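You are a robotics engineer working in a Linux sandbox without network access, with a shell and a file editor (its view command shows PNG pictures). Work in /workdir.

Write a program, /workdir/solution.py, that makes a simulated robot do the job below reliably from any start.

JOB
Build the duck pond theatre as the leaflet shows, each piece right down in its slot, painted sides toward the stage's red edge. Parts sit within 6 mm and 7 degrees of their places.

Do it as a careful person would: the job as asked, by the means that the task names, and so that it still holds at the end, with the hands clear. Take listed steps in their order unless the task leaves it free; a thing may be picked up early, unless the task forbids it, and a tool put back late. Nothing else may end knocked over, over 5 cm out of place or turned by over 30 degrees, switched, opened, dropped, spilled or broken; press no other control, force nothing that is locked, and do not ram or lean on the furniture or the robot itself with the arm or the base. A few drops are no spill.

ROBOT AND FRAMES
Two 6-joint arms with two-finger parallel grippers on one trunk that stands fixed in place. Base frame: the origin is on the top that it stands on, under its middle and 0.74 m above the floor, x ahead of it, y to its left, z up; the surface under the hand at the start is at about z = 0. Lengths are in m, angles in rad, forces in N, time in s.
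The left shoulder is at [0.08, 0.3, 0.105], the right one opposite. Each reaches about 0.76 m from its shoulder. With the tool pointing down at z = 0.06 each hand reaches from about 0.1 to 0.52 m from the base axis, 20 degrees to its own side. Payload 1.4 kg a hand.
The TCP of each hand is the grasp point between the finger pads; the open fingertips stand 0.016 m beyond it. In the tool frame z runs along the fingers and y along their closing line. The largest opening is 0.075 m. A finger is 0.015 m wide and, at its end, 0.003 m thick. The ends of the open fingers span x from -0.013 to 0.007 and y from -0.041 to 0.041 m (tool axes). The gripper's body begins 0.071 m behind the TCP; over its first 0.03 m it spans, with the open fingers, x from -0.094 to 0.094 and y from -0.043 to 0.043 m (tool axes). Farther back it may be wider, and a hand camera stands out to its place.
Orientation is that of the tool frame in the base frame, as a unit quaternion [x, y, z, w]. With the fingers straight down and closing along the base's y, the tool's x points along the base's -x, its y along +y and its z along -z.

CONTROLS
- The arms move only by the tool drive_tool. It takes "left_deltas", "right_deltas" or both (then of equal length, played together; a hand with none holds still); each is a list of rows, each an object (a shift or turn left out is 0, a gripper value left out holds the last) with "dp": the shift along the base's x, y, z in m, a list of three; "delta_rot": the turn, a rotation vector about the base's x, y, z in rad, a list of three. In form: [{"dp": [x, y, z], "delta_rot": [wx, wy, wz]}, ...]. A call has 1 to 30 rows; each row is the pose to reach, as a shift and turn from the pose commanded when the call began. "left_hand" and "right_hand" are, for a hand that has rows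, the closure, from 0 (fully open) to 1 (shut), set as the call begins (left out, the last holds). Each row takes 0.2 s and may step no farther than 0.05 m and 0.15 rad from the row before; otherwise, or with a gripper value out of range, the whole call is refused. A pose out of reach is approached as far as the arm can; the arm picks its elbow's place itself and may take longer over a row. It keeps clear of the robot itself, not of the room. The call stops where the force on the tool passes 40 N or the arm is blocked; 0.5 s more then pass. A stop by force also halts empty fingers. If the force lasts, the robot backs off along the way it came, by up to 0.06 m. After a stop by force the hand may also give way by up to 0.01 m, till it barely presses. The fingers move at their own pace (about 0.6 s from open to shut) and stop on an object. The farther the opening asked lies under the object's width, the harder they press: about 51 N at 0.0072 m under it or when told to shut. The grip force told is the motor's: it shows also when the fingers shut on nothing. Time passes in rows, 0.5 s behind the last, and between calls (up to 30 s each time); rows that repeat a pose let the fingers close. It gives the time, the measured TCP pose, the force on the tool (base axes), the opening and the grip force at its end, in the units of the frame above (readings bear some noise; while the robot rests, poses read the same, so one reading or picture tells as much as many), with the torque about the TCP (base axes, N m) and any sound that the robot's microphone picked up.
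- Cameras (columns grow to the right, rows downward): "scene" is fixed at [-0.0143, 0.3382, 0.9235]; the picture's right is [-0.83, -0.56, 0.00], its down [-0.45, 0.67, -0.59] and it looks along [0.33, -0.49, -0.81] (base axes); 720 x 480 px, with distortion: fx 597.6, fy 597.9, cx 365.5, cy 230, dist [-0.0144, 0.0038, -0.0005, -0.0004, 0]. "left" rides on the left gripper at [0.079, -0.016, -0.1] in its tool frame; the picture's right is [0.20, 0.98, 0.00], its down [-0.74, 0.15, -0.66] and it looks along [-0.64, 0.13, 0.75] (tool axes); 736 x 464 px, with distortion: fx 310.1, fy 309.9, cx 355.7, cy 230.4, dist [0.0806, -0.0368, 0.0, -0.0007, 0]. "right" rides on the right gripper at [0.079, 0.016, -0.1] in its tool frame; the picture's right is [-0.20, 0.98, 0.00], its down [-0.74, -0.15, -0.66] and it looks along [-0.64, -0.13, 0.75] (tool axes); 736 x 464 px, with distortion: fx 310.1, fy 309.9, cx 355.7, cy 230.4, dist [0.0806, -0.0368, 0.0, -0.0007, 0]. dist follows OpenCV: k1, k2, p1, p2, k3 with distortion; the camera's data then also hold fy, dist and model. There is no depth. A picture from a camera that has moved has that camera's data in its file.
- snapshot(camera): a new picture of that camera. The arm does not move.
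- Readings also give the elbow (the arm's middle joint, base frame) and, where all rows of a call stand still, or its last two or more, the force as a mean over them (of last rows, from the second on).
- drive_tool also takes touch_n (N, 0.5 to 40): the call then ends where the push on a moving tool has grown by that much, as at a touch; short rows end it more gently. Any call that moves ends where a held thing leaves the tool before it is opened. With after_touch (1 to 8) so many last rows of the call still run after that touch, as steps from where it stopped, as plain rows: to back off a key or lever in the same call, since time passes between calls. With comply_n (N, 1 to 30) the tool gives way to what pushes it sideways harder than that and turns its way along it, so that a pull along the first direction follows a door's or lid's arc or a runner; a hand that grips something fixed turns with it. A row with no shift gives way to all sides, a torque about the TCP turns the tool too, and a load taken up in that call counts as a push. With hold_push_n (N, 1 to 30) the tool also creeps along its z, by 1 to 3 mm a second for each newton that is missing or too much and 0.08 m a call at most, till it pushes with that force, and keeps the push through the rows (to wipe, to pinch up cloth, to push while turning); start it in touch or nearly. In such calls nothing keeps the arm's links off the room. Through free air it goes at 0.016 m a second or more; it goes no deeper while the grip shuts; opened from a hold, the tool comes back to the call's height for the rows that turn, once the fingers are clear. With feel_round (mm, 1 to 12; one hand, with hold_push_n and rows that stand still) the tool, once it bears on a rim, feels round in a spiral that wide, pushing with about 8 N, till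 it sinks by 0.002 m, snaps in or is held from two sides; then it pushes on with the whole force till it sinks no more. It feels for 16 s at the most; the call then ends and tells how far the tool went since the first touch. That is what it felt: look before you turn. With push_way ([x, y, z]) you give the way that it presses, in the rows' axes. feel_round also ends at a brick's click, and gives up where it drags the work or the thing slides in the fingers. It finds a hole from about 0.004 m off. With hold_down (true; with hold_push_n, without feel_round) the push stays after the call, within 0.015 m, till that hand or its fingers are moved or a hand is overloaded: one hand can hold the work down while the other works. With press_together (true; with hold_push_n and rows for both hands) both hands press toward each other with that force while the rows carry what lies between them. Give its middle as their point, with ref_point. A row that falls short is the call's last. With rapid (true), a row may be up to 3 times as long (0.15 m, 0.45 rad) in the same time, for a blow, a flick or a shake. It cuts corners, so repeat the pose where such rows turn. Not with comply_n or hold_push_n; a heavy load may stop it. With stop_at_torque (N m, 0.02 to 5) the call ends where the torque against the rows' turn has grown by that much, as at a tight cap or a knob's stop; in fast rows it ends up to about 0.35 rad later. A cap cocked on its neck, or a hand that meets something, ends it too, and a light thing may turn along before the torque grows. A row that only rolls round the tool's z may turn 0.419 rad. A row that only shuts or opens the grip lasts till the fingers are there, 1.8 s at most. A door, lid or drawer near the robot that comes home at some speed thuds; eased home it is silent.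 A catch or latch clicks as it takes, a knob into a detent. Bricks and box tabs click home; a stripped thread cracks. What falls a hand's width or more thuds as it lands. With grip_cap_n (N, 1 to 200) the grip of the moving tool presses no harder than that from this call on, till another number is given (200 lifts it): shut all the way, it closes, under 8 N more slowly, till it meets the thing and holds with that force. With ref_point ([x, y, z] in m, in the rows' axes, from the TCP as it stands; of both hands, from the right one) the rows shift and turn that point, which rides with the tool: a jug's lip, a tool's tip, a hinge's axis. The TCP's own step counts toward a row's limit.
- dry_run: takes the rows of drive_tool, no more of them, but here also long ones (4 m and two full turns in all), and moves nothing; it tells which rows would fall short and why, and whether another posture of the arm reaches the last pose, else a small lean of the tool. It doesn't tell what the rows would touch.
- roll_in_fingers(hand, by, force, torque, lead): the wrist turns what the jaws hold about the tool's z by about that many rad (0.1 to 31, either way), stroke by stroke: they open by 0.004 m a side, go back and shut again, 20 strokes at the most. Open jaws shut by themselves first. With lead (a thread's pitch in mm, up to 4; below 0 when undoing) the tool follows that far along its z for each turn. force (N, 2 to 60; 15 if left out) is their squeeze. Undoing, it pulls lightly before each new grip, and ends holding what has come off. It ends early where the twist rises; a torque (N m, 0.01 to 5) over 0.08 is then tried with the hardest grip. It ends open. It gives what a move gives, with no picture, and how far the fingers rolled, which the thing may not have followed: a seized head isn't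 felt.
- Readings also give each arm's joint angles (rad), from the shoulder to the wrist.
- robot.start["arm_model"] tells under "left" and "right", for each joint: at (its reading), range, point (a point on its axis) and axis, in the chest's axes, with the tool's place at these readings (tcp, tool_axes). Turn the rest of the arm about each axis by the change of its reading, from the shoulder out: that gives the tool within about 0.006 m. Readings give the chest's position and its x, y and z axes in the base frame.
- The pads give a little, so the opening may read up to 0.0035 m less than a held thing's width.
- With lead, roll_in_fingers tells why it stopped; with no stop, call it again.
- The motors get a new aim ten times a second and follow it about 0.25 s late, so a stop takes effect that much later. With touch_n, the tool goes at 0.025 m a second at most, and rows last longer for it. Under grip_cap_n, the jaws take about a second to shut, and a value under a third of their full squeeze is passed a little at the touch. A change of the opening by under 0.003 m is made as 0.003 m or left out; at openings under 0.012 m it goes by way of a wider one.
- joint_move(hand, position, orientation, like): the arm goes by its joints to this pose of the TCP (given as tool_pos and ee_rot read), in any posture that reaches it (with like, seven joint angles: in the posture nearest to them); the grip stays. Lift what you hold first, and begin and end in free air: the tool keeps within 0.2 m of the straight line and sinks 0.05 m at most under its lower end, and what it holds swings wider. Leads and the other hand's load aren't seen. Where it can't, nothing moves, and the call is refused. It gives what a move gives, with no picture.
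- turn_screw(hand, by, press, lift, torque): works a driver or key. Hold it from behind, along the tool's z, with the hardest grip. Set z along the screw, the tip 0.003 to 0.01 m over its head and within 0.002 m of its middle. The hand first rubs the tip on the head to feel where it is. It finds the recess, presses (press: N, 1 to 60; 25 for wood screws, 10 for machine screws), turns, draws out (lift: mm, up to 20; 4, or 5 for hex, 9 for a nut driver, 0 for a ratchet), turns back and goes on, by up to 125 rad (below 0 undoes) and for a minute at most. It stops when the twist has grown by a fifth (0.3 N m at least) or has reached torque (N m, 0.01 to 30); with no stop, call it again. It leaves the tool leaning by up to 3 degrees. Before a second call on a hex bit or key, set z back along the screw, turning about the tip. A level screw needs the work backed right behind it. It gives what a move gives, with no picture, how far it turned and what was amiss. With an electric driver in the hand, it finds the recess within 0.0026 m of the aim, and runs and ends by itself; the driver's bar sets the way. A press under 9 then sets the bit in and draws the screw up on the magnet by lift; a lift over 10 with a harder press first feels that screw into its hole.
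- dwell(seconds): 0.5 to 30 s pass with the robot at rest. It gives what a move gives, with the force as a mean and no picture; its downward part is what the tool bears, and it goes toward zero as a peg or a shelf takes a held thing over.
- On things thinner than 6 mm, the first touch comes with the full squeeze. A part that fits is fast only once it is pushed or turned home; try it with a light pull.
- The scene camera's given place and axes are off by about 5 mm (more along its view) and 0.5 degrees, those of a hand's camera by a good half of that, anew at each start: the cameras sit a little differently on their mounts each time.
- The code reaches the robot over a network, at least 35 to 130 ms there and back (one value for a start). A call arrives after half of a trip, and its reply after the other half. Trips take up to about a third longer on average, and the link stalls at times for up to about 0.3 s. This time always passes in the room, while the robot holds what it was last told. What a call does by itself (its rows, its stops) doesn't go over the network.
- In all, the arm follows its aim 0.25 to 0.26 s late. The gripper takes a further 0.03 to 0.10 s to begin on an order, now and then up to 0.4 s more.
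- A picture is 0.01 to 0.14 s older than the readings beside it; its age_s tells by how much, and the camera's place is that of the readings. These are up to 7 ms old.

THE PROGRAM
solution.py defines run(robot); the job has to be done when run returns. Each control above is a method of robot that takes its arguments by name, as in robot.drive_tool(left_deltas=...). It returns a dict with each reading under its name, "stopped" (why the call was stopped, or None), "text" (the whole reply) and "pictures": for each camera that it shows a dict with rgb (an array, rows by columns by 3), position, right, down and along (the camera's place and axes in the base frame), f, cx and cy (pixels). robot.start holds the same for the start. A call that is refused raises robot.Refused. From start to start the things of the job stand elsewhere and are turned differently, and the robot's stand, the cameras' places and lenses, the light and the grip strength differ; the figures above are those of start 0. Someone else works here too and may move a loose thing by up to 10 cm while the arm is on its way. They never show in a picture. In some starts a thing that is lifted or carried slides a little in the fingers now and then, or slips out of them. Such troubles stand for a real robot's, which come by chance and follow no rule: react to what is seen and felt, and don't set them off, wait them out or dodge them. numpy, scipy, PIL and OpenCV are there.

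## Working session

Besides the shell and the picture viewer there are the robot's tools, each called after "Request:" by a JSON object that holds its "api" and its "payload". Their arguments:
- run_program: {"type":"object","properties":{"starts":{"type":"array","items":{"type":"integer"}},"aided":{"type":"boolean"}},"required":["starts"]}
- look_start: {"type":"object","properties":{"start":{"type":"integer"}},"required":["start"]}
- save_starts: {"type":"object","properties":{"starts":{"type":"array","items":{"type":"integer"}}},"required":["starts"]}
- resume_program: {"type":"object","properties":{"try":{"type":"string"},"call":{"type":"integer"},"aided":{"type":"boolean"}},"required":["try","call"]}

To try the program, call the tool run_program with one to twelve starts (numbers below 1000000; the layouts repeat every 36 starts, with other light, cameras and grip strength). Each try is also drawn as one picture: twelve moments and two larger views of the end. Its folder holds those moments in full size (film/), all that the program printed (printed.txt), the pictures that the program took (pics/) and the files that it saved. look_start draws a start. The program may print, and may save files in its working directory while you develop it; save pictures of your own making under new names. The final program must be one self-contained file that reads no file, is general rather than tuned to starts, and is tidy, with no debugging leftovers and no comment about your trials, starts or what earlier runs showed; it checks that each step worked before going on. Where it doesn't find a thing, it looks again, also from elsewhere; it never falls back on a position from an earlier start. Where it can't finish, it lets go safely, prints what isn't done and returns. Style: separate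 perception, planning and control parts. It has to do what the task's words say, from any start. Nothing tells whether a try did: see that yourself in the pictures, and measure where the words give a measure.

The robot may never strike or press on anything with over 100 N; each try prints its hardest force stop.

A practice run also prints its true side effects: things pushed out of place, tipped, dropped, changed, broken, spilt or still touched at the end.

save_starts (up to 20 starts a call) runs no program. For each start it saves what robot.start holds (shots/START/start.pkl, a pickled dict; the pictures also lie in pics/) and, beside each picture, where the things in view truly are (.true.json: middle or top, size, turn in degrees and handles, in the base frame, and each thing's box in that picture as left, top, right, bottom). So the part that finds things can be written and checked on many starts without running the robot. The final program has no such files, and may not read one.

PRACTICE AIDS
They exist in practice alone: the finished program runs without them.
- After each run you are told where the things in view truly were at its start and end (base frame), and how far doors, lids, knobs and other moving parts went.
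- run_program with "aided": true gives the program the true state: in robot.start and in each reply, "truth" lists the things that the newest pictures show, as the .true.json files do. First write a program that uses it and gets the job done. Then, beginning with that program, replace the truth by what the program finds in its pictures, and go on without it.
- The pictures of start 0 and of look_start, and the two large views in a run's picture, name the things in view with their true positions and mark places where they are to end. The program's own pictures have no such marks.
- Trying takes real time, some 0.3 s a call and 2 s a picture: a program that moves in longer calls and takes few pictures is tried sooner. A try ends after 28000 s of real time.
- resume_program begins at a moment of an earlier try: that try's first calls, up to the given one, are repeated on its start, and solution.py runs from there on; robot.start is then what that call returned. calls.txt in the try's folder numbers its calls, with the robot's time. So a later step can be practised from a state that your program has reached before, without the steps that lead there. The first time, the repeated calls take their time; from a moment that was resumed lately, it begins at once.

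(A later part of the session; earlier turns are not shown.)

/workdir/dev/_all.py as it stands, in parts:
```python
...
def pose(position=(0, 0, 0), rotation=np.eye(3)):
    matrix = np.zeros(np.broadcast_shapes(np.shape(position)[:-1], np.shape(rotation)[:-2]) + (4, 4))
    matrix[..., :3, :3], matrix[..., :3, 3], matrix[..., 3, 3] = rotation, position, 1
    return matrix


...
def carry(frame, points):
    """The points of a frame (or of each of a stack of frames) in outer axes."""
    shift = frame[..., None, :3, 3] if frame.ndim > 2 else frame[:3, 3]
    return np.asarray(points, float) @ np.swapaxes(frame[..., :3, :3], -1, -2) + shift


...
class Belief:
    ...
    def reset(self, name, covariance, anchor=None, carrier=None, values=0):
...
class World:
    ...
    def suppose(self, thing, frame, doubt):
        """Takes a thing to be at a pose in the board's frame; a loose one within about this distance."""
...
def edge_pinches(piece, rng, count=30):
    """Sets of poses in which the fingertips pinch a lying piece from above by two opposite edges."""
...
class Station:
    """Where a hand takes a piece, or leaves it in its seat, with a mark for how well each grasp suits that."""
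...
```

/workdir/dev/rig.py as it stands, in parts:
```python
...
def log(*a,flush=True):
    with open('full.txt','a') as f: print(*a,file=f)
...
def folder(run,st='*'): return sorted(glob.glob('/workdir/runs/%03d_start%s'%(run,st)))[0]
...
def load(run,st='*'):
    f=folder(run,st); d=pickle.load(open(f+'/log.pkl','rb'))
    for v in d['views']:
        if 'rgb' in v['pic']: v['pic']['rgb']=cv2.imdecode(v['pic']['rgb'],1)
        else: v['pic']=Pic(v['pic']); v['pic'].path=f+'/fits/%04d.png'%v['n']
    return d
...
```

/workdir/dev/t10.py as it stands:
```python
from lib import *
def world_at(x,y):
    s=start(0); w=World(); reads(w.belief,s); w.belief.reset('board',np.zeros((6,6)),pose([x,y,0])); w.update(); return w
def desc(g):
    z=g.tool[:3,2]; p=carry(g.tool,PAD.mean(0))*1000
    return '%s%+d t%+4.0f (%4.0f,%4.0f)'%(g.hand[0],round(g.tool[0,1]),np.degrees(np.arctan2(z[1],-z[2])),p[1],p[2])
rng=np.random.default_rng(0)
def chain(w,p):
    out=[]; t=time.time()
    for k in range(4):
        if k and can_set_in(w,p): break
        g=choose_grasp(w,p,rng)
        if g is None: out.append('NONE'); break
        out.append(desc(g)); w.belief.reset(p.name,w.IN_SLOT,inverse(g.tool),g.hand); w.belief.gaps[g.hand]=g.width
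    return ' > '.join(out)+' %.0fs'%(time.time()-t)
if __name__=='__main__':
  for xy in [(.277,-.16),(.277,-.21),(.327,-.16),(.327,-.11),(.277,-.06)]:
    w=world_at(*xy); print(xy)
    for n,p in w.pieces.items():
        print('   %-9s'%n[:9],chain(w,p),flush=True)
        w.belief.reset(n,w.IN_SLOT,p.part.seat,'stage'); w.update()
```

View /workdir/runs/027_start370/film.png

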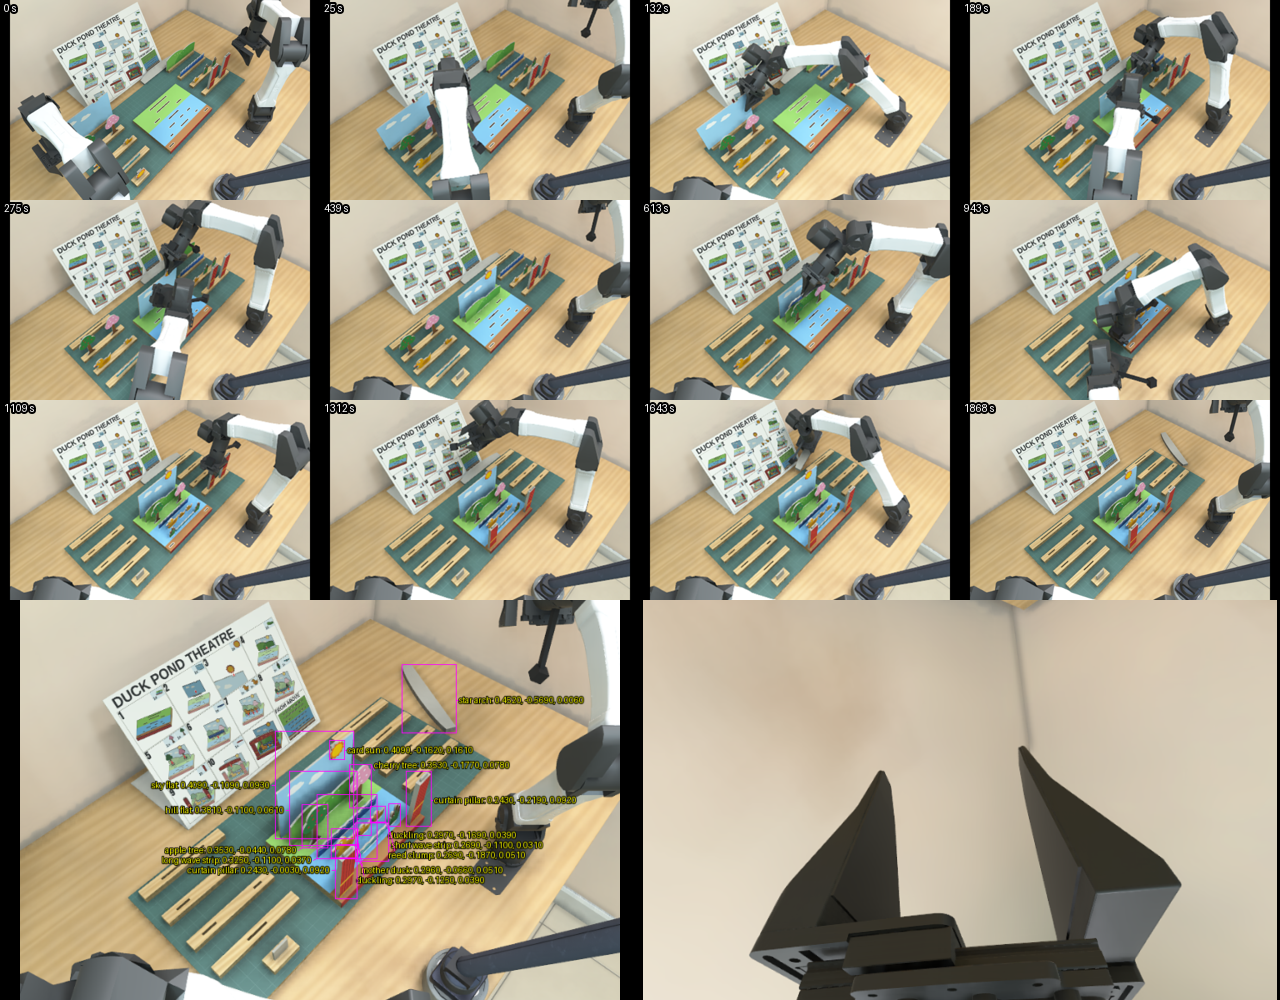

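```bash
cd /workdir; cat dev/t76.py; cat src/p8_control.py; cat src/p5_belief.py; cat src/p3_robot.py
```

```text
from t65 import *
w=world_at(.327,-.11); w.leaflet.lost=False; w.suppose(w.leaflet,pose((.2425,0,0),w.leaflet.rests[0]),.001)
for k,p in w.pieces.items():
    if k!='arch': w.belief.reset(k,w.IN_SLOT,p.part.seat,'stage')
p=w.pieces['arch']
for x,z,v in ((227.7,7.1,(124.4,0,130)),(227.7,6.5,(127.3,0,127.3)),(228.2,7.5,(119.4,0,134.6)),(236.3,7.5,(-122.6,-4.6,-127.6))):
    R=Rotation.from_rotvec(np.radians(v)).as_matrix(); f0=pose(np.array([x,-174,z])*MM-R@((p.shape.low+p.shape.high)/2),R)
    for rep in range(2):
        f=f0; out=[]; t=time.time()
        for k in range(4):
            w.suppose(p,f,.001); g=choose_grasp(w,p,rng)
            if g is None: out.append('NONE'); continue
            s=choose_drag(w,p,g); out.append('%s %s %s'%(desc(g),g.tool[:3,2].round(1),None if s is None else (s*1000).round()))
            if s is None: break
            f=shifted(f,s)
        print(x,z,' | '.join(out),'%.0fs'%(time.time()-t),flush=True)
# ======================================================================================
# Control
# ======================================================================================


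class Trouble(Exception):
    """A step did not work."""


def damped_step(rates, wanted, chosen):
    """The step of the chosen joints that comes nearest to the wanted change."""
    rates = rates * chosen
    return np.linalg.solve(rates.T @ rates + 1e-4 * np.eye(6), rates.T @ wanted)


class Arm:
    """Drives one arm. A moving joint trails its command by a lead that grows with its load. A resting joint sticks
    till the command is half as far ahead again, so small steps are made by swings that fade out round the aim."""
    LEAD = np.array([0.0045, 0.003, 0.013, 0.008, 0.008, 0.0085])
    LEAD_PER_LOAD = np.array([0, 0.0018, 0, 0.008, 0.018, 0])
    BIAS = np.array([0, -0.002, -0.002, -0.0023, -0.0007, 0])
    SWINGS = np.repeat([1.9, -1.7, 1.5, -1.3, 1.1, -0.9], 2)
    SHOULDER = np.eye(6)[1]

    def __init__(self, robot, hand, belief):
        self.robot, self.hand, self.belief, self.chain = robot, hand, belief, CHAINS[hand]
        belief.note(robot.start)
        self.command, self.adrift, self.way_back = self.reading, True, []
        self.extra = {way: np.zeros(6) for way in (1, 0, -1)}

    @property
    def reading(self):
        return self.belief.readings[self.hand]

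    @property
    def gap(self):
        return self.belief.gaps[self.hand]

    @property
    def tool(self):
        return self.belief.tool(self.hand)

    def _friction(self, q):
        return self.LEAD + self.LEAD_PER_LOAD * np.abs(self.chain.load(q))

    def _lead(self, q, ways):
        return self.BIAS + ways * self._friction(q) + np.abs(ways) * np.where(ways > 0, self.extra[1], self.extra[-1])

    def _learn(self, ways):
        """Corrects the leads of the joints that have just moved freely these ways."""
        surprise = self.command - self.reading - self._lead(self.reading, ways)
        for way in (1, -1):
            self.extra[way] += 0.4 * np.where(ways == way, np.clip(surprise, -0.006, 0.006), 0)

    def anchor(self):
        """Makes the present pose the commanded one, which the robot does not tell. Near the other arm it may refuse."""
        q = np.clip(self.reading, self.chain.LOW + 0.01, self.chain.HIGH - 0.01)
        tool = self.chain.tool(q)
        with contextlib.suppress(self.robot.Refused):
            self.belief.note(self.robot.joint_move(hand=self.hand, position=tool[:3, 3].tolist(), like=np.insert(q, 2, 0).tolist(),
                                                   orientation=Rotation.from_matrix(tool[:3, :3]).as_quat().tolist()))
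            self.command, self.adrift = q, False

    def send(self, commands, **options):
        """Plays commanded joint angles, one set a row; a step that is too long for a row takes several."""
        rows = [self.command]
        for q in np.clip(commands, self.chain.LOW + 0.004, self.chain.HIGH - 0.004):
            step = difference(self.chain.tool(q), self.chain.tool(rows[-1]))
            count = int(max(np.linalg.norm(step[:3]) / 0.044, np.linalg.norm(step[3:]) / 0.135)) + 1
            rows += list(np.linspace(rows[-1], q, count + 1)[1:])
        for first in range(1, len(rows), 30):
            part, origin = rows[first:first + 30], self.chain.tool(self.command)
            steps = [difference(tool, origin) for tool in self.chain.tool(part)]
            deltas = [{"dp": step[:3].tolist(), "delta_rot": step[3:].tolist()} for step in steps]
            reply = self.robot.drive_tool(**{self.hand + "_deltas": deltas}, **options)
            self.belief.note(reply)
            if reply["stopped"] or "out of reach" in reply["text"]:
                self.command, self.adrift = self.reading, True
                self.way_back = rows[np.linalg.norm(np.array(rows) - self.reading, axis=1).argmin()::-1]
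                raise Trouble("the %s arm stopped: %s" % (self.hand, reply["stopped"] or "out of reach"))
            self.command = part[-1]

    def back_off(self):
        """After a stop, goes back a little along the way it came."""
        rows, self.way_back = self.way_back, []
        here = self.chain.tool(self.reading)[:3, 3]
        rows = list(itertools.takewhile(lambda q: np.linalg.norm(self.chain.tool(q)[:3, 3] - here) < 0.05, rows))
        if rows:
            self.send(rows)

    def grip(self, gap, rows=4, force=200):
        self.send([self.command] * rows, grip_cap_n=force, **{self.hand + "_hand": float(np.clip(1 - gap / WIDEST_GAP, 0, 1))})

    def travel(self, space, path):
        """Follows a path of true joint angles, slowly where there is little room."""
        self.extra = {way: 0.6 * extra for way, extra in self.extra.items()}
        rows = []
        for a, b in zip(path, path[1:]):
            q = np.linspace(a, b, 60)
            tools = self.chain.tool(q)
            shift = np.linalg.norm(np.diff(tools[:, :3, 3], axis=0), axis=1)
            swing = np.linalg.norm(np.diff(tools[:, :3, :3], axis=0), axis=(1, 2)) / np.sqrt(2)
            pace = np.clip(0.9 * minimum_filter1d(space.clearance(q), 9)[1:], 0.007, 0.032)
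            times = np.r_[0, np.cumsum(np.maximum(shift, 0.26 * swing) / pace)]
            marks = np.interp(np.linspace(0, times[-1], int(times[-1]) + 2)[1:], times, np.linspace(0, 1, 60))
            q, ways = a + (b - a) * np.r_[marks, 1, 1][:, None], np.sign(b - a)
            rows += list(q - self.belief.joint_errors(self.hand, q, ways) + self._lead(q, ways))
        self.send(rows + rows[-1:])
        self.belief.ways[self.hand] = ways

    def glide(self, tool, pace=0.006):
        """Moves the tool in a straight line to a pose in the board's frame. Tells the ways of the joints that slid."""
        start, before = self.tool, self.reading
        step = difference(tool, start)
        count = int(max(np.linalg.norm(step[:3]), 0.2 * np.linalg.norm(step[3:])) / pace) + 1
        line = np.array([nudged(start, step * part) for part in np.linspace(0, 1, count + 1)])
        path = self.chain.solve(inverse(self.belief.stand(self.hand)) @ line)
        if np.isnan(path).any():
            raise Trouble("the %s arm does not reach" % self.hand)
        ways, rows = self.belief.ways[self.hand].copy(), []
        moving = np.abs(path - path[0]).max(0) > 0.15 * self._friction(before)
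        for last, q in zip(path, path[1:]):
            ways = np.where(moving & (np.abs(q - last) > 1e-4), np.sign(q - last), ways)
            aim = q - self.belief.joint_errors(self.hand, q - (path[0] - before), ways)
            rows.append(np.where(moving, aim + self._lead(aim, np.sign(ways)), before + self.BIAS))
        self.send([rows[0] - 0.8 * moving * (path[1] - path[0])] + rows + rows[-1:] * 2)
        return np.where(moving & (ways * (self.reading - before) > 0.004), np.sign(ways), 0)

    def rates(self, point):
        """How a frame that rides with the tool shifts and turns with each joint, in the board's frame."""
        q, stand = self.belief.joints(self.hand), self.belief.stand(self.hand)
        moved = stand @ self.chain.tool(q + 1e-5 * np.eye(6)) @ point
        return np.array([difference(frame, self.tool @ point) for frame in moved]).T / 1e-5

    def trim(self, aim, weights, point=np.eye(4)):
        """One correction of a frame that rides with the tool: a glide if it is far from the aim, else a small step
        by as few joints as serve."""
        miss = difference(self.tool @ point, aim)
        if np.linalg.norm(weights @ miss) > 0.006:
            self._learn(self.glide(aim @ inverse(point)))
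            SAY("settle", difference(self.tool @ point, aim), "glide")
            return
        rates, friction, wanted = self.rates(point), self._friction(self.reading), -weights @ miss
        weighted = weights @ rates
        scatter = np.square(0.16 * friction * np.linalg.norm(weighted, axis=0)) + (0.005 * friction) ** 2
        steps = [damped_step(weighted, wanted, np.array(chosen)) for chosen in itertools.product((0, 1), repeat=6)][1:]
        step = min(steps, key=lambda s: np.square(weighted @ s - wanted).sum() + scatter[s != 0].sum() + 3e-4 * s @ s)
        swing = (step != 0) * friction * np.where(np.abs(rates[2]) > 0.1, np.sign(rates[2]), np.sign(step))
        ways = np.where(step == 0, self.belief.ways[self.hand], 0)
        middle = self.belief.joints(self.hand) + step - self.belief.joint_errors(self.hand, self.reading, ways)
        self.send(middle + self.BIAS + (step != 0) * self.extra[0] + np.r_[self.SWINGS, 0][:, None] * swing)
        self.extra[0] += 0.4 * (step != 0) * np.clip(middle - self.reading, -0.005, 0.005)
        self.belief.shake(self.hand, ways, step != 0)
        SAY("settle", difference(self.tool @ point, aim), "%.2f>%.2f" % (np.linalg.norm(wanted) / MM, np.linalg.norm(weights @ difference(self.tool @ point, aim)) / MM), step / MM)

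    def settle(self, aim, weights, tolerance, tries):
        for _ in range(tries):
            if np.linalg.norm(weights @ difference(self.tool, aim)) > tolerance:
                self.trim(aim, weights)

    def plunge(self, angle):
        """Lowers the tool by the shoulder alone, so that it keeps to one arc however the joint slips."""
        rest, lead = self.reading + self.BIAS, self._friction(self.reading)
        self.send(rest + self.SHOULDER * (lead + angle * np.array([0, 0.4, 0.7, 1, 1])[:, None]))
# ======================================================================================
# Perception: what is known of the arms' errors and of where things are
# ======================================================================================


def read_joints(reply, hand):
    """The joint angles are told coarsely, so they are refined by the tool's pose. The third of seven is not a joint."""
    chain, q = CHAINS[hand], np.delete(reply[hand + "_joint angles"], 2)
    tool = pose(reply[hand + "_tool_pos"], Rotation.from_quat(reply[hand + "_ee_rot"]).as_matrix())
    rates, noise = chain.rates(q), spread([0.17] * 3, [1] * 3)
    return q + rates.T @ np.linalg.solve(rates @ rates.T + noise, difference(tool, chain.tool(q)))


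class Belief:
    """A Kalman filter over named blocks of six numbers: joint errors, or small steps from an anchoring pose."""
    DRIFT = np.array([0.0012, 0.0009, 0.0012, 0.002, 0.002, 0.003])

    def __init__(self):
        self.blocks, self.anchors, self.carriers = {}, {}, {}
        self.state, self.covariance = np.zeros(0), np.zeros((0, 0))
        self.readings, self.ways, self.gaps = {}, {hand: np.zeros(6) for hand in HANDS}, {}
        for hand, chain in CHAINS.items():
            self.reset((hand, "foot"), spread([0.004] * 3, [0.015] * 3), pose(chain.foot))
            self.reset((hand, "mount"), spread([0.0025] * 3, [0.0045] * 3), chain.mount)
            self.reset((hand, "zero"), spread(0.008, 0.01, 0.01, 0.03, 0.04, 0.04))
            self.reset((hand, "flex"), spread(0, 0.0004, 0.0005, 0.003, 0.005, 0), values=(0, 0.0008, 0.0012, 0.007, 0.013, 0))
            self.reset((hand, "play"), spread(0.001, 0, 0, 0.0015, 0.0015, 0.001), values=(0.002, 0, 0, 0.001, 0.001, 0))
            self.reset((hand, "drift"), spread(self.DRIFT))

    def reset(self, name, covariance, anchor=None, carrier=None, values=0):
        if name not in self.blocks:
            self.blocks[name] = slice(len(self.state), len(self.state) + 6)
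            self.state, self.covariance = np.pad(self.state, (0, 6)), np.pad(self.covariance, (0, 6))
        block = self.blocks[name]
        self.covariance[block] = self.covariance[:, block] = 0
        self.state[block], self.covariance[block, block] = values, covariance
        self.anchors[name], self.carriers[name] = anchor, carrier

    def loosen(self, name, covariance):
        self.covariance[self.blocks[name], self.blocks[name]] += covariance

    def renew(self, name, covariance):
        """Keeps a thing's pose, but with this doubt in place of what was learnt."""
        self.reset(name, covariance, self[name], self.carriers[name])

    def doubt(self, name):
        return self.covariance[self.blocks[name], self.blocks[name]]

    def __getitem__(self, name):
        values = self.state[self.blocks[name]]
        return values if self.anchors[name] is None else nudged(self.anchors[name], values)

    def note(self, reply):
        for hand in HANDS:
            self.read(hand, read_joints(reply, hand), reply[hand + "_finger_gap"])

    def read(self, hand, joints, gap):
        """Takes in new readings; the part of the joints' errors that follows no rule fades as the arm moves."""
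        moved = joints - self.readings.get(hand, joints)
        self.readings[hand], self.gaps[hand] = joints, gap
        self.ways[hand] = np.clip(self.ways[hand] + moved / 0.002, -1, 1)
        kept = np.exp(-np.linalg.norm(moved) / 0.6)
        block = self.blocks[hand, "drift"]
        self.state[block] *= kept
        self.covariance[block] *= kept
        self.covariance[:, block] *= kept
        self.loosen((hand, "drift"), spread(self.DRIFT) * (1 - kept ** 2))

    def shake(self, hand, ways, shaken):
        """Joints that have swung to and fro are anywhere in their play."""
        self.ways[hand] = ways
        self.loosen((hand, "drift"), spread(0.0008 * shaken))

    def joint_errors(self, hand, joints, ways):
        """True joint angles less those read, for joints that last moved the given ways."""
        load = CHAINS[hand].load(joints)
        slack = np.where(np.isin(np.arange(6), (0, 5)), -ways, np.tanh(load / 0.05))
        return self[hand, "zero"] + self[hand, "drift"] + self[hand, "flex"] * load + self[hand, "play"] * slack

    def joints(self, hand):
        return self.readings[hand] + self.joint_errors(hand, self.readings[hand], self.ways[hand])

    def stand(self, hand):
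        """The frame that an arm's chain is given in, in the board's frame."""
        return inverse(self["board"]) @ self[hand, "foot"] @ pose(-CHAINS[hand].foot)

    def tool(self, hand):
        return self.stand(hand) @ CHAINS[hand].tool(self.joints(hand))

    def frame(self, carrier):
        """The frame that a piece's pose is kept in: that of a hand, of another thing or, with no carrier, of the board."""
        return self.tool(carrier) if carrier in HANDS else self.where(carrier) if carrier else np.eye(4)

    def lineage(self, name):
        """The name, that of its carrier, that of the carrier's carrier, and so on."""
        return [name] + self.lineage(self.carriers.get(name)) if name else []

    def where(self, name):
        """The pose of a camera, the stage or a piece in the board's frame."""
        if name in HANDS:
            return self.tool(name) @ self[name, "mount"]
        if name == "scene":
            return inverse(self["board"]) @ self[name]
        return self.frame(self.carriers[name]) @ self[name]

    def _rates(self, function, *names):
        """How a pose that depends on the board and on these hands and things changes with the state."""
        blocks = [block for key, block in self.blocks.items() if key == "board" or key in names or key[0] in names]
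        here, rates = function(), np.zeros((6, len(self.state)))
        for index in np.r_[tuple(blocks)]:
            if self.covariance[index, index] > 0:
                self.state[index] += 1e-6
                rates[:, index] = difference(function(), here) / 1e-6
                self.state[index] -= 1e-6
        return rates

    def rates(self, names):
        return np.vstack([self._rates(lambda: self.where(name), *self.lineage(name)) for name in names])

    def absorb(self, rates, prior, steps, posterior):
        """Takes in a fit that began with the prior covariance and ended at these steps with the posterior one."""
        gain = self.covariance @ rates.T @ np.linalg.pinv(prior, rcond=1e-13, hermitian=True)
        self.state += gain @ steps
        self.covariance -= gain @ (prior - posterior) @ gain.T
        self.covariance = (self.covariance + self.covariance.T) / 2

    def hand_over(self, name, carrier):
        """From now on the piece moves with this carrier."""
        def relative():
            return inverse(self.frame(carrier)) @ self.where(name)

        block, change = self.blocks[name], np.eye(len(self.state))
        change[block] = self._rates(relative, *self.lineage(name), *self.lineage(carrier))
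        self.anchors[name], self.carriers[name], self.state[block] = relative(), carrier, 0
        self.covariance = change @ self.covariance @ change.T

    def lay_flat(self, name):
        """A piece that hangs free in a hand lies flat between the pads, whatever was thought before."""
        grip, block = self[name], self.blocks[name]
        normal = grip[:3, np.abs(grip[1, :3]).argmax()]
        axes = turn(np.cross(normal, (0, np.sign(normal[1]), 0))) @ grip[:3, :3]
        spot = carry(inverse(grip), PINCH) * (np.abs(axes[1]) < 0.5)
        self.anchors[name], self.state[block] = pose(PINCH - axes @ spot, axes), 0
        across = np.r_[block][[1, 3, 5]]
        self.covariance[across] = self.covariance[:, across] = 0
        self.let_slip(name, spread(0.0002, 0.0002, 0.0002, 0.006, 0.004, 0.006))

    def slip(self, name, covariance):
        """The covariance of a held piece's step, given that about the pinch in the tool's axes."""
        return swung(covariance, self[name][:3, 3] - PINCH)

    def let_slip(self, name, covariance):
        self.loosen(name, self.slip(name, covariance))
# ======================================================================================
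# The robot: kinematics and shape
# ======================================================================================

WIDEST_GAP = 0.075
# Sections of a finger in the tool's frame (mm): z, x from and to, inner and outer face beyond half the gap.
FINGER = np.array([(16, -4.4, 6.1, 0, 3), (4, -15.6, 6.1, 0, 5), (-5.7, -23.7, 6.1, 0.3, 6.5), (-49.6, -65.5, 6.6, 3.6, 22.9)])
FINGER_SHAPES = {side: Shape([Wedge(*np.multiply(pair, (1, 1, 1, side, side)), DARK) for pair in zip(FINGER, FINGER[1:])])
                 for side in (1, -1)}


def finger_balls():
    """Balls (x, y, z, radius in mm) that fill a finger, with smaller ones along the rim of its heel."""
    balls = []
    for z in (14.5, 10, 4, -3, -11, -21, -33, -45):
        back, front, inner, outer = (np.interp(-z, -FINGER[:, 0], FINGER[:, k]) for k in range(1, 5))
        radius = (outer - inner) / 2
        for x in np.linspace(back + 0.7 * radius, front - 0.7 * radius, int((front - back) / max(1.7 * radius, 5)) + 1):
            balls.append((x, inner + radius, z, radius))
    balls += [(x, 19.5, -56.5, 5.5) for x in np.linspace(-88, 3, 11)] + [(x, 9, -56.5, 6) for x in (-87, -77, -67, 2)]
    balls += [(x, np.interp(-z, (30, 51), (13, 21)), z, 3.5) for x, z in
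              ((-45, -32), (-51, -37), (-57, -42), (-65, -46), (-73, -50), (-81, -52), (4, -33), (4, -42), (4, -50))]
    return np.array(balls)


PAD = np.array([(x, 0, z) for z, back in ((14.5, -5), (10, -9), (5, -14), (0, -17)) for x in np.linspace(back, 5, 4)]) * MM
PINCH, FINGERTIP = PAD.mean(0), np.array([0.85, 0, 16]) * MM


class Chain:
    """One arm as built. Joint angles come as arrays of six, or stacks of them."""
    LOW = np.array([-2.583, -1.536, 0.035, -1.536, 0.035, -2.059])
    HIGH = np.array([3.019, 2.059, 3.054, 1.536, 3.107, 2.059])
    SHOULDER, UPPER, FORE, WRIST = 0.02, 0.264, np.array([0.245, 0, 0.06]), 0.074
    TOOL = np.array([0.044, 0, 0.1662])
    FLANGE = about(1, np.pi / 2)
    MASSES = np.array([0.9, 0.9, 0.45, 0.4, 0.7])

    def __init__(self, hand):
        self.side = 1 if hand == "right" else -1
        self.foot = np.array([0.06, -0.3 * self.side, 0.105])
        lens = np.array([79, 16.5 * self.side, -100])
        across, along = unit(np.array([[-0.203 * self.side, 0.979, 0], [-0.643, -0.133 * self.side, 0.754]]))
        self.mount = pose(lens * MM, Rotation.from_matrix(np.c_[across, np.cross(along, across), along]).as_matrix())
        camera = lens + (8, 2 * self.side, -9)
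        rigid = [(x, *ring) for x in np.linspace(-89, 2, 9) for side in (1, -1) for ring in ((38 * side, -77, 6), (30 * side, -67, 5.5))]
        rigid += [(x, y, -70, 8) for x in (-86, 0) for y in (-20, -7, 7, 20)]
        rigid += [(x, y, -85, 14) for x in np.linspace(-80, -7, 4) for y in np.linspace(-29, 29, 4)]
        rigid += [(-44, 0, z, 34) for z in (-115, -140, -165)] + [(-85, 0, -108, 20), (*camera, 20)]
        rigid += [(*spot, 8) for spot in np.linspace(camera, (-20, 0, -135), 8)[1:-1]]
        finger = finger_balls()
        self.hand = np.vstack([finger, finger * (1, -1, 1, 1), rigid]) * MM
        self.sliding = np.r_[np.ones(len(finger)), -np.ones(len(finger)), np.zeros(len(rigid))]
        self.radii = np.r_[self.hand[:, 3], [0.04] * 2, [0.042] * 7, [0.042] * 6]
        self.berth = self.radii + np.r_[np.where(self.sliding, 0.002, 0.008), [0.015] * 15]

    def frames(self, q):
        """The tool's pose, a point on each joint's axis, and the axes."""
        q = np.moveaxis(np.asarray(q, float), -1, 0)
        turret = about(2, self.side * q[0])
        upper, fore = turret @ about(1, q[1]), turret @ about(1, q[1] + q[2] - np.pi / 2)
        wrist = fore @ about(1, q[3])
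        head = wrist @ about(2, self.side * (np.pi / 2 - q[4]))
        tool = head @ about(0, self.side * q[5]) @ self.FLANGE
        links = [0 * turret[..., 0], self.SHOULDER * turret[..., 0], self.UPPER * upper[..., 2], fore @ self.FORE,
                 self.WRIST * wrist[..., 0], 0 * turret[..., 0]]
        points = self.foot + np.cumsum(np.stack(links, -2), -2)
        axes = [self.side * turret[..., 2]] + [turret[..., 1]] * 3 + [-self.side * wrist[..., 2], self.side * head[..., 0]]
        return pose(points[..., 5, :] + tool @ self.TOOL, tool), points, np.stack(axes, -2)

    def tool(self, q):
        return self.frames(q)[0]

    def rates(self, q):
        """How the tool shifts and turns with each joint."""
        tool, points, axes = self.frames(q)
        return np.r_[np.cross(axes, tool[:3, 3] - points).T, axes.T]

    def solve(self, tool):
        """The joint angles for a pose of the tool; not a number where the arm is too short."""
        wrist = tool[..., :3, 3] - tool[..., :3, :3] @ self.TOOL - self.foot
        yaw = np.arctan2(wrist[..., 1], wrist[..., 0])
        head = about(2, -yaw) @ tool[..., :3, :3] @ self.FLANGE.T
        swing = np.arcsin(np.clip(head[..., 1, 0], -1, 1))
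        pitch = np.arctan2(-head[..., 0, 0], -head[..., 2, 0]) + np.pi / 2
        rest = about(2, -swing) @ about(1, -pitch) @ head
        out = np.hypot(wrist[..., 0], wrist[..., 1]) - self.SHOULDER - self.WRIST * np.cos(pitch)
        up = wrist[..., 2] + self.WRIST * np.sin(pitch)
        fore = np.linalg.norm(self.FORE)
        cosine = (out ** 2 + up ** 2 - self.UPPER ** 2 - fore ** 2) / (2 * self.UPPER * fore)
        bend = np.arccos(np.where(np.abs(cosine) < 1, cosine, np.nan))
        shoulder = np.arctan2(out, up) - np.arctan2(fore * np.sin(bend), self.UPPER + fore * np.cos(bend))
        elbow = bend + np.arctan2(self.FORE[2], self.FORE[0])
        return np.stack([self.side * yaw, shoulder, elbow, pitch - shoulder - elbow + np.pi / 2, np.pi / 2 - self.side * swing,
                         self.side * np.arctan2(rest[..., 2, 1], rest[..., 1, 1])], -1)

    def margin(self, q):
        """How far the joints are from their limits, and the arm from a straight elbow or a wrist over the shoulder."""
        fore = q[..., 1] + q[..., 2]
        out = (self.SHOULDER + self.UPPER * np.sin(q[..., 1]) + self.FORE[0] * np.sin(fore) - self.FORE[2] * np.cos(fore)
               + self.WRIST * np.sin(fore + q[..., 3]))
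        least = np.min([np.minimum(q - self.LOW, self.HIGH - q).min(-1), 0.35 * (q[..., 2] - 0.3),
                        0.5 * (np.sin(q[..., 4]) - 0.15), 2 * (out - 0.04)], axis=0)
        return np.nan_to_num(least, nan=-1)

    def load(self, q):
        """The torques of the arm's weight about its joints."""
        tool, points, axes = self.frames(q)
        centres = np.concatenate([(points[..., 1:5, :] + points[..., 2:, :]) / 2, carry(tool, [(-0.04, 0, -0.11)])], -2)
        carried = np.triu(np.ones((6, 6)))[:, 1:] * self.MASSES * 9.81
        moments = carried @ centres - carried.sum(1)[:, None] * points
        return moments[..., 0] * axes[..., 1] - moments[..., 1] * axes[..., 0]

    def hand_balls(self, gap):
        return self.hand[:, :3] + np.outer(self.sliding, (0, gap / 2, 0))

    def balls(self, q, gap):
        """The centres of balls that fill the hand, the wrist (2), the forearm (7) and the upper arm (6)."""
        tool, points, axes = self.frames(q)
        shoulder, elbow, wrist, head = (points[..., k:k + 1, :] for k in range(1, 5))
        return np.concatenate([carry(tool, self.hand_balls(gap)), head, head - 0.045 * self.side * axes[..., 4:5, :],
                               wrist + (elbow - wrist) * np.linspace(0, 1, 7)[:, None],
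                               elbow + (shoulder - elbow) * np.linspace(0, 1, 7)[1:, None]], -2)


CHAINS = {hand: Chain(hand) for hand in HANDS}


def finger_bodies(tool, gap):
    return [Body(FINGER_SHAPES[side], tool @ pose((0, side * gap / 2, 0))) for side in (1, -1)]
```

```bash
cd /workdir; cat dev/t65.py | head -20; cat > dev/t81.py <<'E'
from t65 import *
w=world_at(.327,-.11); w.leaflet.lost=False; w.suppose(w.leaflet,pose((.2425,0,0),w.leaflet.rests[0]),.001)
for k,p in w.pieces.items():
    if k!='arch': w.belief.reset(k,w.IN_SLOT,p.part.seat,'stage')
p=w.pieces['arch']
print('leaflet foot',carry(w.leaflet.pose,[(0,0,.006)])*1000)
for x,y,z,v in ((227.2,-174,10.3,(111.8,0,140.7)),(227.5,-174,6.5,(127.3,0,127.3)),(238,-174,6.5,(127.3,0,127.3)),(238,-234,6.5,(127.3,0,127.3))):
    R=Rotation.from_rotvec(np.radians(v)).as_matrix(); f0=pose(np.array([x,y,z])*MM-R@((p.shape.low+p.shape.high)/2),R)
    w.suppose(p,f0,.001); print(x,y,z,'origin',f0[:3,3]*1000,R.round(2).tolist())
    rows=[]
    for pin in edge_pinches(p,rng,300):
        for hand in ('right',):
            st=Station(w,p,hand,pin,0.0005,0,False)
            ok=np.flatnonzero(np.isfinite(st.marks))
            if len(ok):
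                k=ok[np.argmax(st.marks[ok]+pin.marks[ok])]; t=st.tools[k]
                rows.append((carry(t,FINGERTIP)[1]*1000-y,len(ok),carry(t,FINGERTIP)[2]*1000,*t[:3,2],*t[:3,1],pin.marks[k],st.marks[k]))
    rows=np.array(sorted(rows)); print(len(rows))
    for b in range(-130,130,15):
        r=rows[(rows[:,0]>=b)&(rows[:,0]<b+15)] if len(rows) else []
        if len(r): print('  ',b,len(r),r[np.argmax(r[:,-1]+r[:,-2])].round(2))
E
cd dev; time python3 t81.py
```

```text
from t10 import *
import sys
def place(w,p,mid,yaw,lean):
    R=about(2,yaw)@about(1,lean); f=pose(np.r_[mid,0]*MM-R@((p.shape.low+p.shape.high)/2),R)
    return Ground([w.board,w.stage]).rest(p.shape,f[None])[0]
cases={6:((.327,-.11),(221,37),np.pi,0),10:((.327,-.11),(227,-174),0,None),15:((.277,-.16),(221,-128),-.03,0),16:((.277,-.16),(194,-16),.03,0)}
if __name__=='__main__':
  for n in map(int,sys.argv[1:]):
    print([t for t in truth(n) if 'arch' in t['name']])
    xy,mid,yaw,lean=cases[n]; w=world_at(*xy); w.leaflet.lost=False; w.suppose(w.leaflet,pose((.248,0,0),w.leaflet.rests[0]),.001)
    for k,p in w.pieces.items():
        if k!='arch': w.belief.reset(k,w.IN_SLOT,p.part.seat,'stage')
    p=w.pieces['arch']
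    f=place(w,p,mid,yaw,lean) if lean is not None else pose((.2075,-.174,.0155),about(2,np.pi)@about(1,-np.radians(101)))
    for rep in range(3):
        w.suppose(p,f,.001); print(n,p.middle,p.outline(200)[:,2].min(),chain(w,p),flush=True)
leaflet foot [[245.5      0.       5.1962]]
227.2 -174 10.3 origin [ 208.0583 -173.9382    5.86  ] [[-0.23, -0.0, 0.97], [0.0, -1.0, -0.0], [0.97, 0.0, 0.23]]
53
   -130 3 [-116.47    2.     12.96   -0.01   -0.73   -0.68    1.      0.06   -0.07   11.6     1.78]
   -100 1 [-85.98   1.    10.8   -0.02  -0.14  -0.99   0.96  -0.27   0.02  14.51   0.76]
   -85 11 [-71.06   1.    11.94  -0.01  -0.37  -0.93   0.99  -0.1    0.03  15.82   0.73]
   -70 12 [-56.43   2.    11.13   0.    -0.18  -0.98   0.99  -0.12   0.03  16.79   0.96]
   -55 14 [-41.79   3.    12.15   0.08   0.41  -0.91  -0.99   0.14  -0.03  17.37   1.19]
   -40 4 [-38.78   2.    12.14   0.14   0.42  -0.9   -0.96   0.29  -0.02  16.85   1.61]
   110 8 [116.53   2.    10.63  -0.04   0.4   -0.91   1.    -0.07  -0.07  12.     1.51]
227.5 -174 6.5 origin [ 207.85   -174.0071    6.5   ] [[0.0, 0.0, 1.0], [-0.0, -1.0, 0.0], [1.0, -0.0, 0.0]]
95
   -130 9 [-116.51    6.     11.35    0.01   -0.2    -0.98   -1.     -0.07   -0.     13.27    1.81]
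   -115 15 [-101.87    7.     11.36    0.01   -0.2    -0.98   -1.     -0.03   -0.     14.35    1.61]
   -100 9 [-85.72   1.    10.37  -0.     0.    -1.    -1.     0.08   0.    15.83   0.76]
   -85 13 [-70.81   6.    11.37   0.02  -0.2   -0.98  -1.    -0.08  -0.    16.22   1.63]
   -70 16 [-59.45   6.    11.37   0.01  -0.2   -0.98  -1.    -0.04  -0.    17.09   1.31]
   -55 9 [-48.37   5.    10.38  -0.     0.    -1.     0.99  -0.17  -0.    17.85   1.  ]
   -40 5 [-35.51   2.    13.21   0.15   0.54  -0.83  -0.96   0.27   0.    17.55   1.9 ]
   65 1 [74.63  1.   13.25  0.17 -0.54 -0.83  0.95  0.3   0.   15.04  0.48]
   80 2 [93.79  4.   11.43 -0.01  0.2  -0.98  1.    0.03  0.   15.08  1.06]
   95 8 [95.3   4.   11.43  0.01  0.2  -0.98  1.   -0.07 -0.   14.68  1.71]
   110 8 [115.     4.    11.44  -0.01   0.2   -0.98   1.     0.04   0.    13.75   1.35]
238 -174 6.5 origin [ 218.35   -174.0071    6.5   ] [[0.0, 0.0, 1.0], [-0.0, -1.0, 0.0], [1.0, -0.0, 0.0]]
95
   -130 11 [-115.     25.      6.46    0.1    -0.     -1.     -0.99    0.04   -0.1    14.64    2.19]
   -115 14 [-103.64   22.      3.21    0.1    -0.01   -1.     -0.99    0.08   -0.1    15.82    1.75]
   -100 18 [-85.72  23.     3.22   0.1   -0.01  -1.    -0.99   0.08  -0.1   16.89   1.7 ]
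   -85 14 [-72.59  24.     7.47   0.09  -0.2   -0.98   0.99  -0.02   0.1   16.96   2.22]
   -70 18 [-56.44  15.     3.23   0.1   -0.01  -1.     0.99  -0.12   0.1   18.57   1.64]
   -55 17 [-43.3    7.     3.23   0.1   -0.01  -1.     0.99  -0.06   0.1   19.47   1.6 ]
   -40 3 [-37.28   8.     9.31   0.2    0.53  -0.83  -0.93   0.35   0.    18.26   2.1 ]
238 -234 6.5 origin [ 218.35   -234.0071    6.5   ] [[0.0, 0.0, 1.0], [-0.0, -1.0, 0.0], [1.0, -0.0, 0.0]]
170
   -130 9 [-115.     26.      8.41   -0.01   -0.39   -0.92   -1.      0.04    0.     14.91    2.05]
   -115 14 [-100.36   25.      7.46    0.09   -0.2    -0.98   -0.99    0.06   -0.1    15.36    2.36]
   -100 9 [-85.72  20.     7.46   0.08  -0.21  -0.98  -0.99   0.08  -0.1   16.22   2.3 ]
   -85 13 [-75.87  21.     3.22   0.1   -0.    -1.    -0.99   0.03  -0.1   17.46   1.57]
   -70 17 [-56.17  26.     9.3    0.03  -0.56  -0.83   1.     0.06   0.    18.21   2.07]
   -55 20 [-41.53  24.     3.23   0.1    0.    -1.    -0.99  -0.03  -0.1   19.52   1.62]
   -40 24 [-26.89  24.     3.24   0.1    0.    -1.    -0.99  -0.01  -0.1   20.46   1.6 ]
   -25 21 [-10.74  18.     7.49   0.08  -0.21  -0.98   0.99  -0.09   0.1   20.59   2.21]
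   -10 26 [ 0.89 14.    4.24  0.11 -0.19 -0.98  0.99  0.05  0.1  21.83  1.61]
   5 16 [ 5.68 12.    4.25  0.09 -0.2  -0.98  0.99 -0.02  0.1  21.55  1.62]
   20 1 [21.55  6.    7.5   0.05  0.19 -0.98  0.96 -0.27 -0.   20.    1.52]
real	0m15.954s
user	0m15.770s
sys	0m0.094s
```

```bash
cd /workdir; grep -E "^ +look 6(3[4-9]|4[0-9]) |\[6(3[4-9]|4[0-5])\]" runs/027_start370/full.txt | grep -v proposal | cut -c1-260; ls runs/027_start370/fits | grep -E "06[34].*jpg"; cat dev/show.py
```

```text
    look 634 right b:539/0.97 stage:466/0.87 [ 0.2 0.1 0.4 2.9 1.7 -0.6] [ 0.1 -0.1 0.  0.3 -0.  0.2]
  [634] locate arch 3 3 [ 239.2 -259.4    7.3] [-122.6   -6.  -126.5]
  [634] grasp arch right [-0.8  0.6  0.1] [12.2 -6.  19.3] 0.04021933379620272
    look 636 right b:408/0.79 stage:0/0.00 arch:159/0.99 [-0.6 0.1 -0.2 0.1 2.1 0.1] [-0. 0. 0. 0. 0. -0.] [-0.3 0.8 1.9 11.7 52.6 1.6]
    look 638 right b:305/0.93 stage:0/0.00 arch:96/0.95 [ 0.1 0.5 0.5 -0.3 -2.  1.9] [-0. 0. -0. 0. -0. -0.] [ 0.  1.1 -0.2 -5.7 0.2 -0.8]
  [639] settle [-1.5  0.1 -2.5  1.   3.3  1.6] 1.47>1.96 [0.  0.  5.9 0.  0.  5.8]
  [640] settle [-0.2  0.7 -0.7  0.2 -1.1  7.1] 1.96>0.53 [ 0.   0.  -7.4  0.   0.  -5.3]
  [642] shut [  8.1   1.   -5.3   0.2 -97.6  -2.9] 0.0416 0.04021933379620272
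    look 644 right b:303/0.98 stage:0/0.00 arch:100/0.13 [-0.3 -0.7 -0.7 -0.6 1. -2.7] [-0. -0. 0. -0. 0. 0.] [ -2.3  3.7  1.1  5.5  47.5 -148. ]
    look 644 right b:307/0.97 stage:0/0.00 arch:82/0.12 J:arch [-0.3 -0.7 -0.7 -0.6 1. -2.6] [-0. -0. 0. -0. -0. 0.] [ -1.8  2.2  3.7 95.1 29. -26.8]
    look 644 right b:303/0.98 stage:0/0.00 arch:94/0.05 J:arch [-0.3 -0.7 -0.7 -0.6 1.1 -2.7] [-0. -0. -0. -0. -0. 0.] [-1.7 3.6 -1.9 55.4 30.4 -9.7]
    look 644 right b:303/0.98 stage:0/0.00 [-0.3 -0.7 -0.7 -0.6 1.1 -2.7] [-0. -0. 0. 0. 0. 0.]
  [644] grip [ -2.9  -8.5  -7.8  73.4  30.3 -54.8]
== [644] arch t=1610 cpu=384
== [645] arch t=1643 cpu=415
0063.jpg
0630.jpg
0632.jpg
0634.jpg
0636.jpg
0638.jpg
0644.jpg
import sys,glob,cv2,numpy as np
run,_,st=sys.argv[1].partition('.'); d=sorted(glob.glob('/workdir/runs/%03d_start%s'%(int(run),st or '*')))[0]; cols=int(sys.argv[2]); ims=[]
for n in sys.argv[3:]: ims.append(cv2.resize(cv2.imread(d+'/fits/%04d.jpg'%int(n)),(1472,928)))
while len(ims)%cols: ims.append(ims[0]*0)
im=np.vstack([np.hstack(ims[i:i+cols]) for i in range(0,len(ims),cols)]); f=min(1,1700/im.shape[1])
cv2.imwrite('/workdir/pics/a.png',cv2.resize(im,None,fx=f,fy=f,interpolation=cv2.INTER_AREA))
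```

```bash
cd /workdir; python3 dev/show.py 27.370 2 634 636 638 644
```

```text
(no output)
```

View /workdir/pics/a.png

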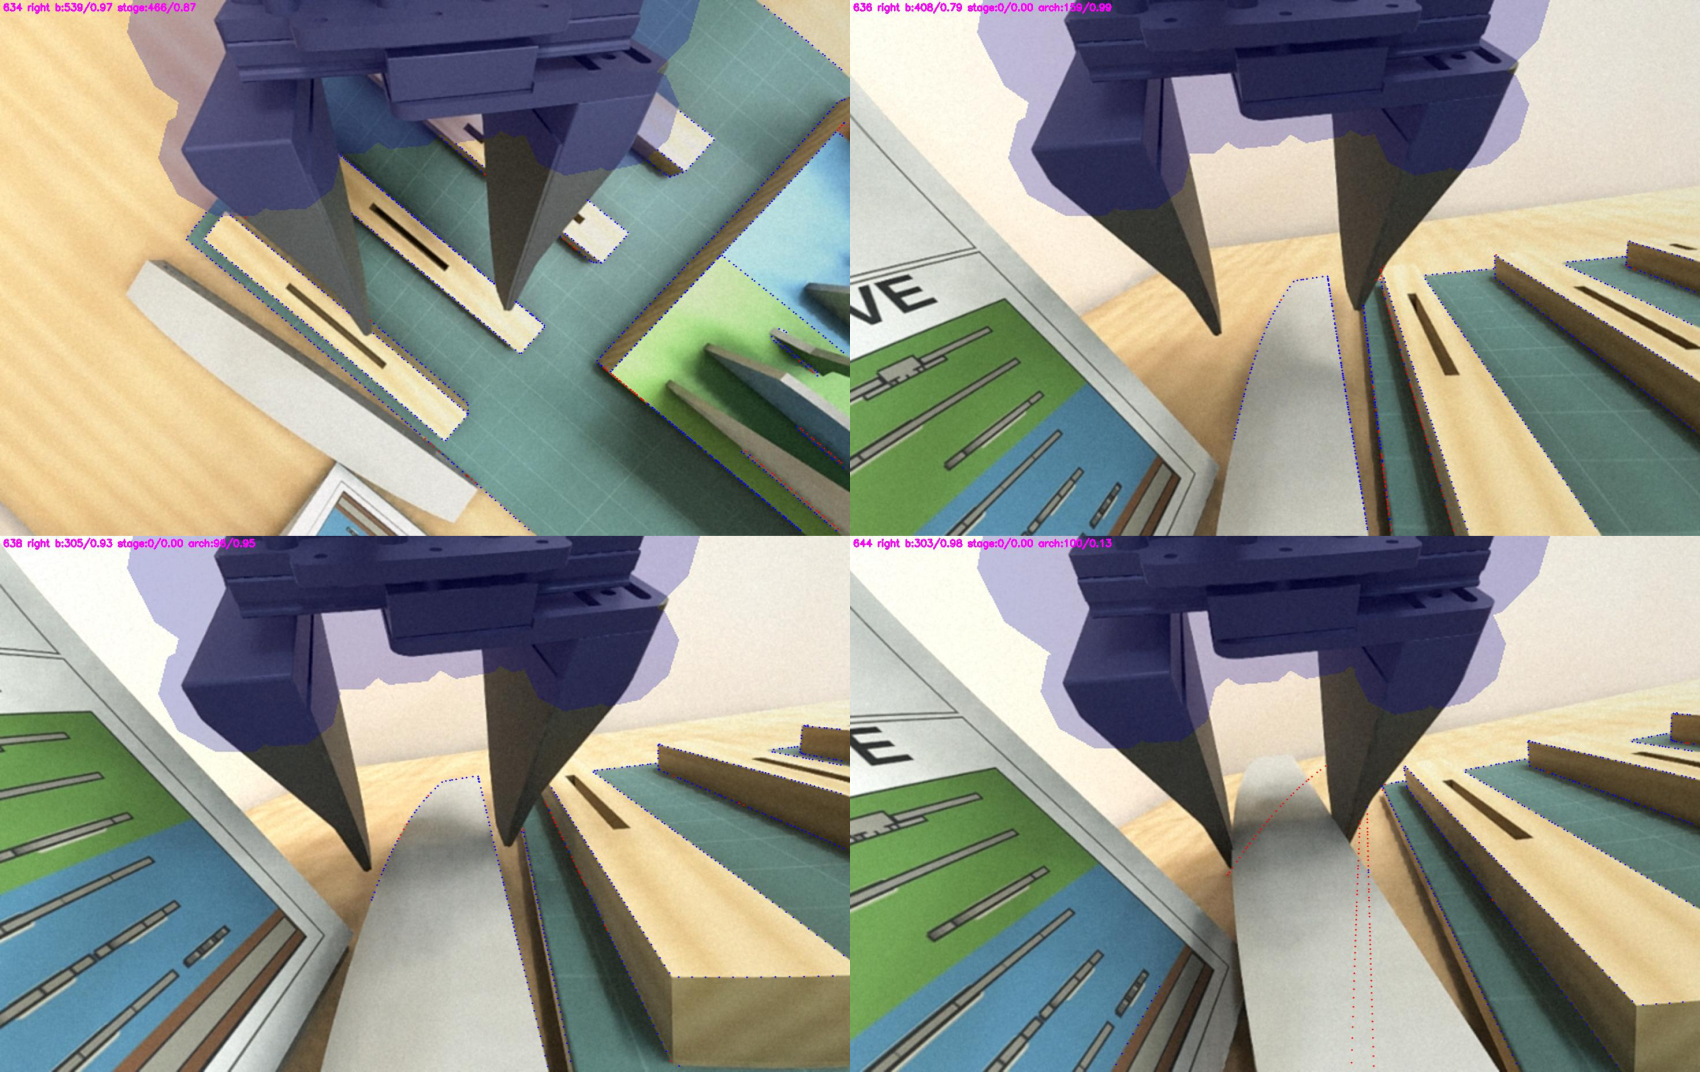

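```bash
cd /workdir; cat > dev/t82.py <<'E'
from rig import *
for st,ns in ((226,range(560,566)),(334,range(558,563)),(370,range(579,584)),(370,range(598,603)),(442,range(578,584))):
    d=pickle.load(open(folder(27,st)+'/log.pkl','rb'))['log']; print(st)
    for n in ns:
        name,kw,r=d[n-1]
        if name=='snapshot': print('  ',n,'snap'); continue
        print('  ',n,name,{k:(len(v),np.round(np.array(v[-1]['dp'])*1000,1).tolist()) if k.endswith('deltas') else v for k,v in kw.items()},np.round(np.array(r['right_tool_pos'])*1000,1),r['right_force'],r['right_finger_gap'],r['right_gripper_force'],(r['stopped'] or '')[:20])
E
cd dev; python3 t82.py
```

```text
226
   560 drive_tool {'right_deltas': (13, [-2.2, -4.8, 7.9])} [ 559.1 -195.3   25.9] [-0.1, 0.5, -0.1] 0.043 0.0 
   561 drive_tool {'right_deltas': (13, [-0.1, 0.6, -0.5])} [ 559.8 -195.4   24.6] [0.9, 0.1, 0.7] 0.043 0.0 
   562 drive_tool {'right_deltas': (6, [-0.1, -0.2, -8.1])} [ 559.4 -195.1   24.1] [2.7, 0.9, 3.7] 0.043 0.1 
   563 drive_tool {'right_deltas': (9, [0.0, 0.0, 0.0]), 'grip_cap_n': 20, 'right_hand': 1.0} [ 559.5 -195.4   24.2] [3.3, 0.1, 4.9] 0.0355 16.7 
   564 drive_tool {'right_deltas': (5, [1.8, 0.3, 15.5])} [ 560.9 -195.3   29.1] [1.1, 0.0, 0.0] 0.0257 0.1 stopped in row 5 (ri
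   565 drive_tool {'right_deltas': (4, [-1.0, 0.1, -12.5])} [ 560.2 -194.7   26.9] [2.6, -1.0, 4.0] 0.0 14.3 
334
   558 drive_tool {'right_deltas': (13, [1.6, 1.5, 3.3])} [ 550.7 -242.    29.7] [0.0, 0.3, 0.5] 0.05 0.1 
   559 drive_tool {'right_deltas': (13, [-0.3, -0.4, -0.1])} [ 549.2 -242.6   28.4] [0.0, 1.1, -0.2] 0.05 0.0 
   560 drive_tool {'right_deltas': (6, [-0.5, 0.6, -6.2])} [ 549.8 -242.1   27.5] [1.4, 0.7, 0.7] 0.05 0.1 
   561 drive_tool {'right_deltas': (9, [0.0, 0.0, 0.0]), 'grip_cap_n': 20, 'right_hand': 1.0} [ 549.1 -244.5   27.8] [-0.2, -0.9, 0.9] 0.024 0.7 stopped in row 1 (ri
   562 drive_tool {'right_deltas': (1, [0.2, 2.0, -5.3])} [ 547.4 -246.    28. ] [1.4, 2.3, 2.8] 0.0124 0.4 
370
   579 drive_tool {'right_deltas': (13, [-1.0, -0.2, -0.5])} [ 547.5 -349.1   25.4] [-1.5, 0.3, -0.6] 0.0481 0.1 
   580 drive_tool {'right_deltas': (13, [0.2, 0.5, 0.9])} [ 547.2 -348.9   25.5] [1.5, 0.5, -0.7] 0.0481 0.0 
   581 drive_tool {'right_deltas': (6, [0.6, 0.2, -8.1])} [ 547.4 -348.6   25.2] [1.2, -0.2, 2.5] 0.0481 0.0 
   582 drive_tool {'right_deltas': (9, [0.0, 0.0, 0.0]), 'grip_cap_n': 20, 'right_hand': 1.0} [ 549.9 -349.6   28.1] [-0.3, -0.4, 0.6] 0.0107 0.0 stopped in row 4 (ri
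   583 drive_tool {'right_deltas': (1, [-2.5, 0.8, -9.5])} [ 549.6 -349.2   27.9] [0.1, -0.2, 0.9] 0.0 16.5 
370
   598 snap
   599 drive_tool {'right_deltas': (13, [2.4, -3.0, 13.3])} [ 556.2 -332.1   25.8] [-0.4, 0.8, -0.1] 0.0493 0.1 
   600 drive_tool {'right_deltas': (6, [-0.8, -1.2, -9.1])} [ 555.9 -332.4   24.3] [3.9, -1.2, 5.3] 0.0493 0.1 
   601 drive_tool {'right_deltas': (9, [0.0, 0.0, 0.0]), 'grip_cap_n': 20, 'right_hand': 1.0} [ 554.7 -332.2   26. ] [0.3, -0.5, 3.3] 0.0239 0.8 stopped in row 3 (ri
   602 drive_tool {'right_deltas': (1, [1.5, 0.2, -8.5])} [ 553.5 -331.8   26.5] [0.0, -0.3, 2.5] 0.0124 0.7 
442
   578 snap
   579 drive_tool {'right_deltas': (13, [-2.1, -5.4, -8.4])} [ 554.9 -361.7   24.8] [-2.4, 0.2, -0.3] 0.046 0.1 
   580 drive_tool {'right_deltas': (7, [-0.9, -0.4, -9.5])} [ 555.1 -361.4   23.4] [3.8, -1.9, 5.8] 0.046 0.0 
   581 drive_tool {'right_deltas': (9, [0.0, 0.0, 0.0]), 'grip_cap_n': 20, 'right_hand': 1.0} [ 555.4 -360.7   23.3] [1.4, -1.5, 5.1] 0.0365 17.1 
   582 drive_tool {'right_deltas': (5, [2.7, 0.4, 13.9])} [ 556.8 -362.    27.7] [1.7, -0.6, 0.3] 0.0278 0.0 stopped in row 4 (ri
   583 drive_tool {'right_deltas': (2, [-2.0, 0.5, -11.3])} [ 556.7 -361.7   27.3] [0.3, 0.0, 0.7] 0.0127 0.0 
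```

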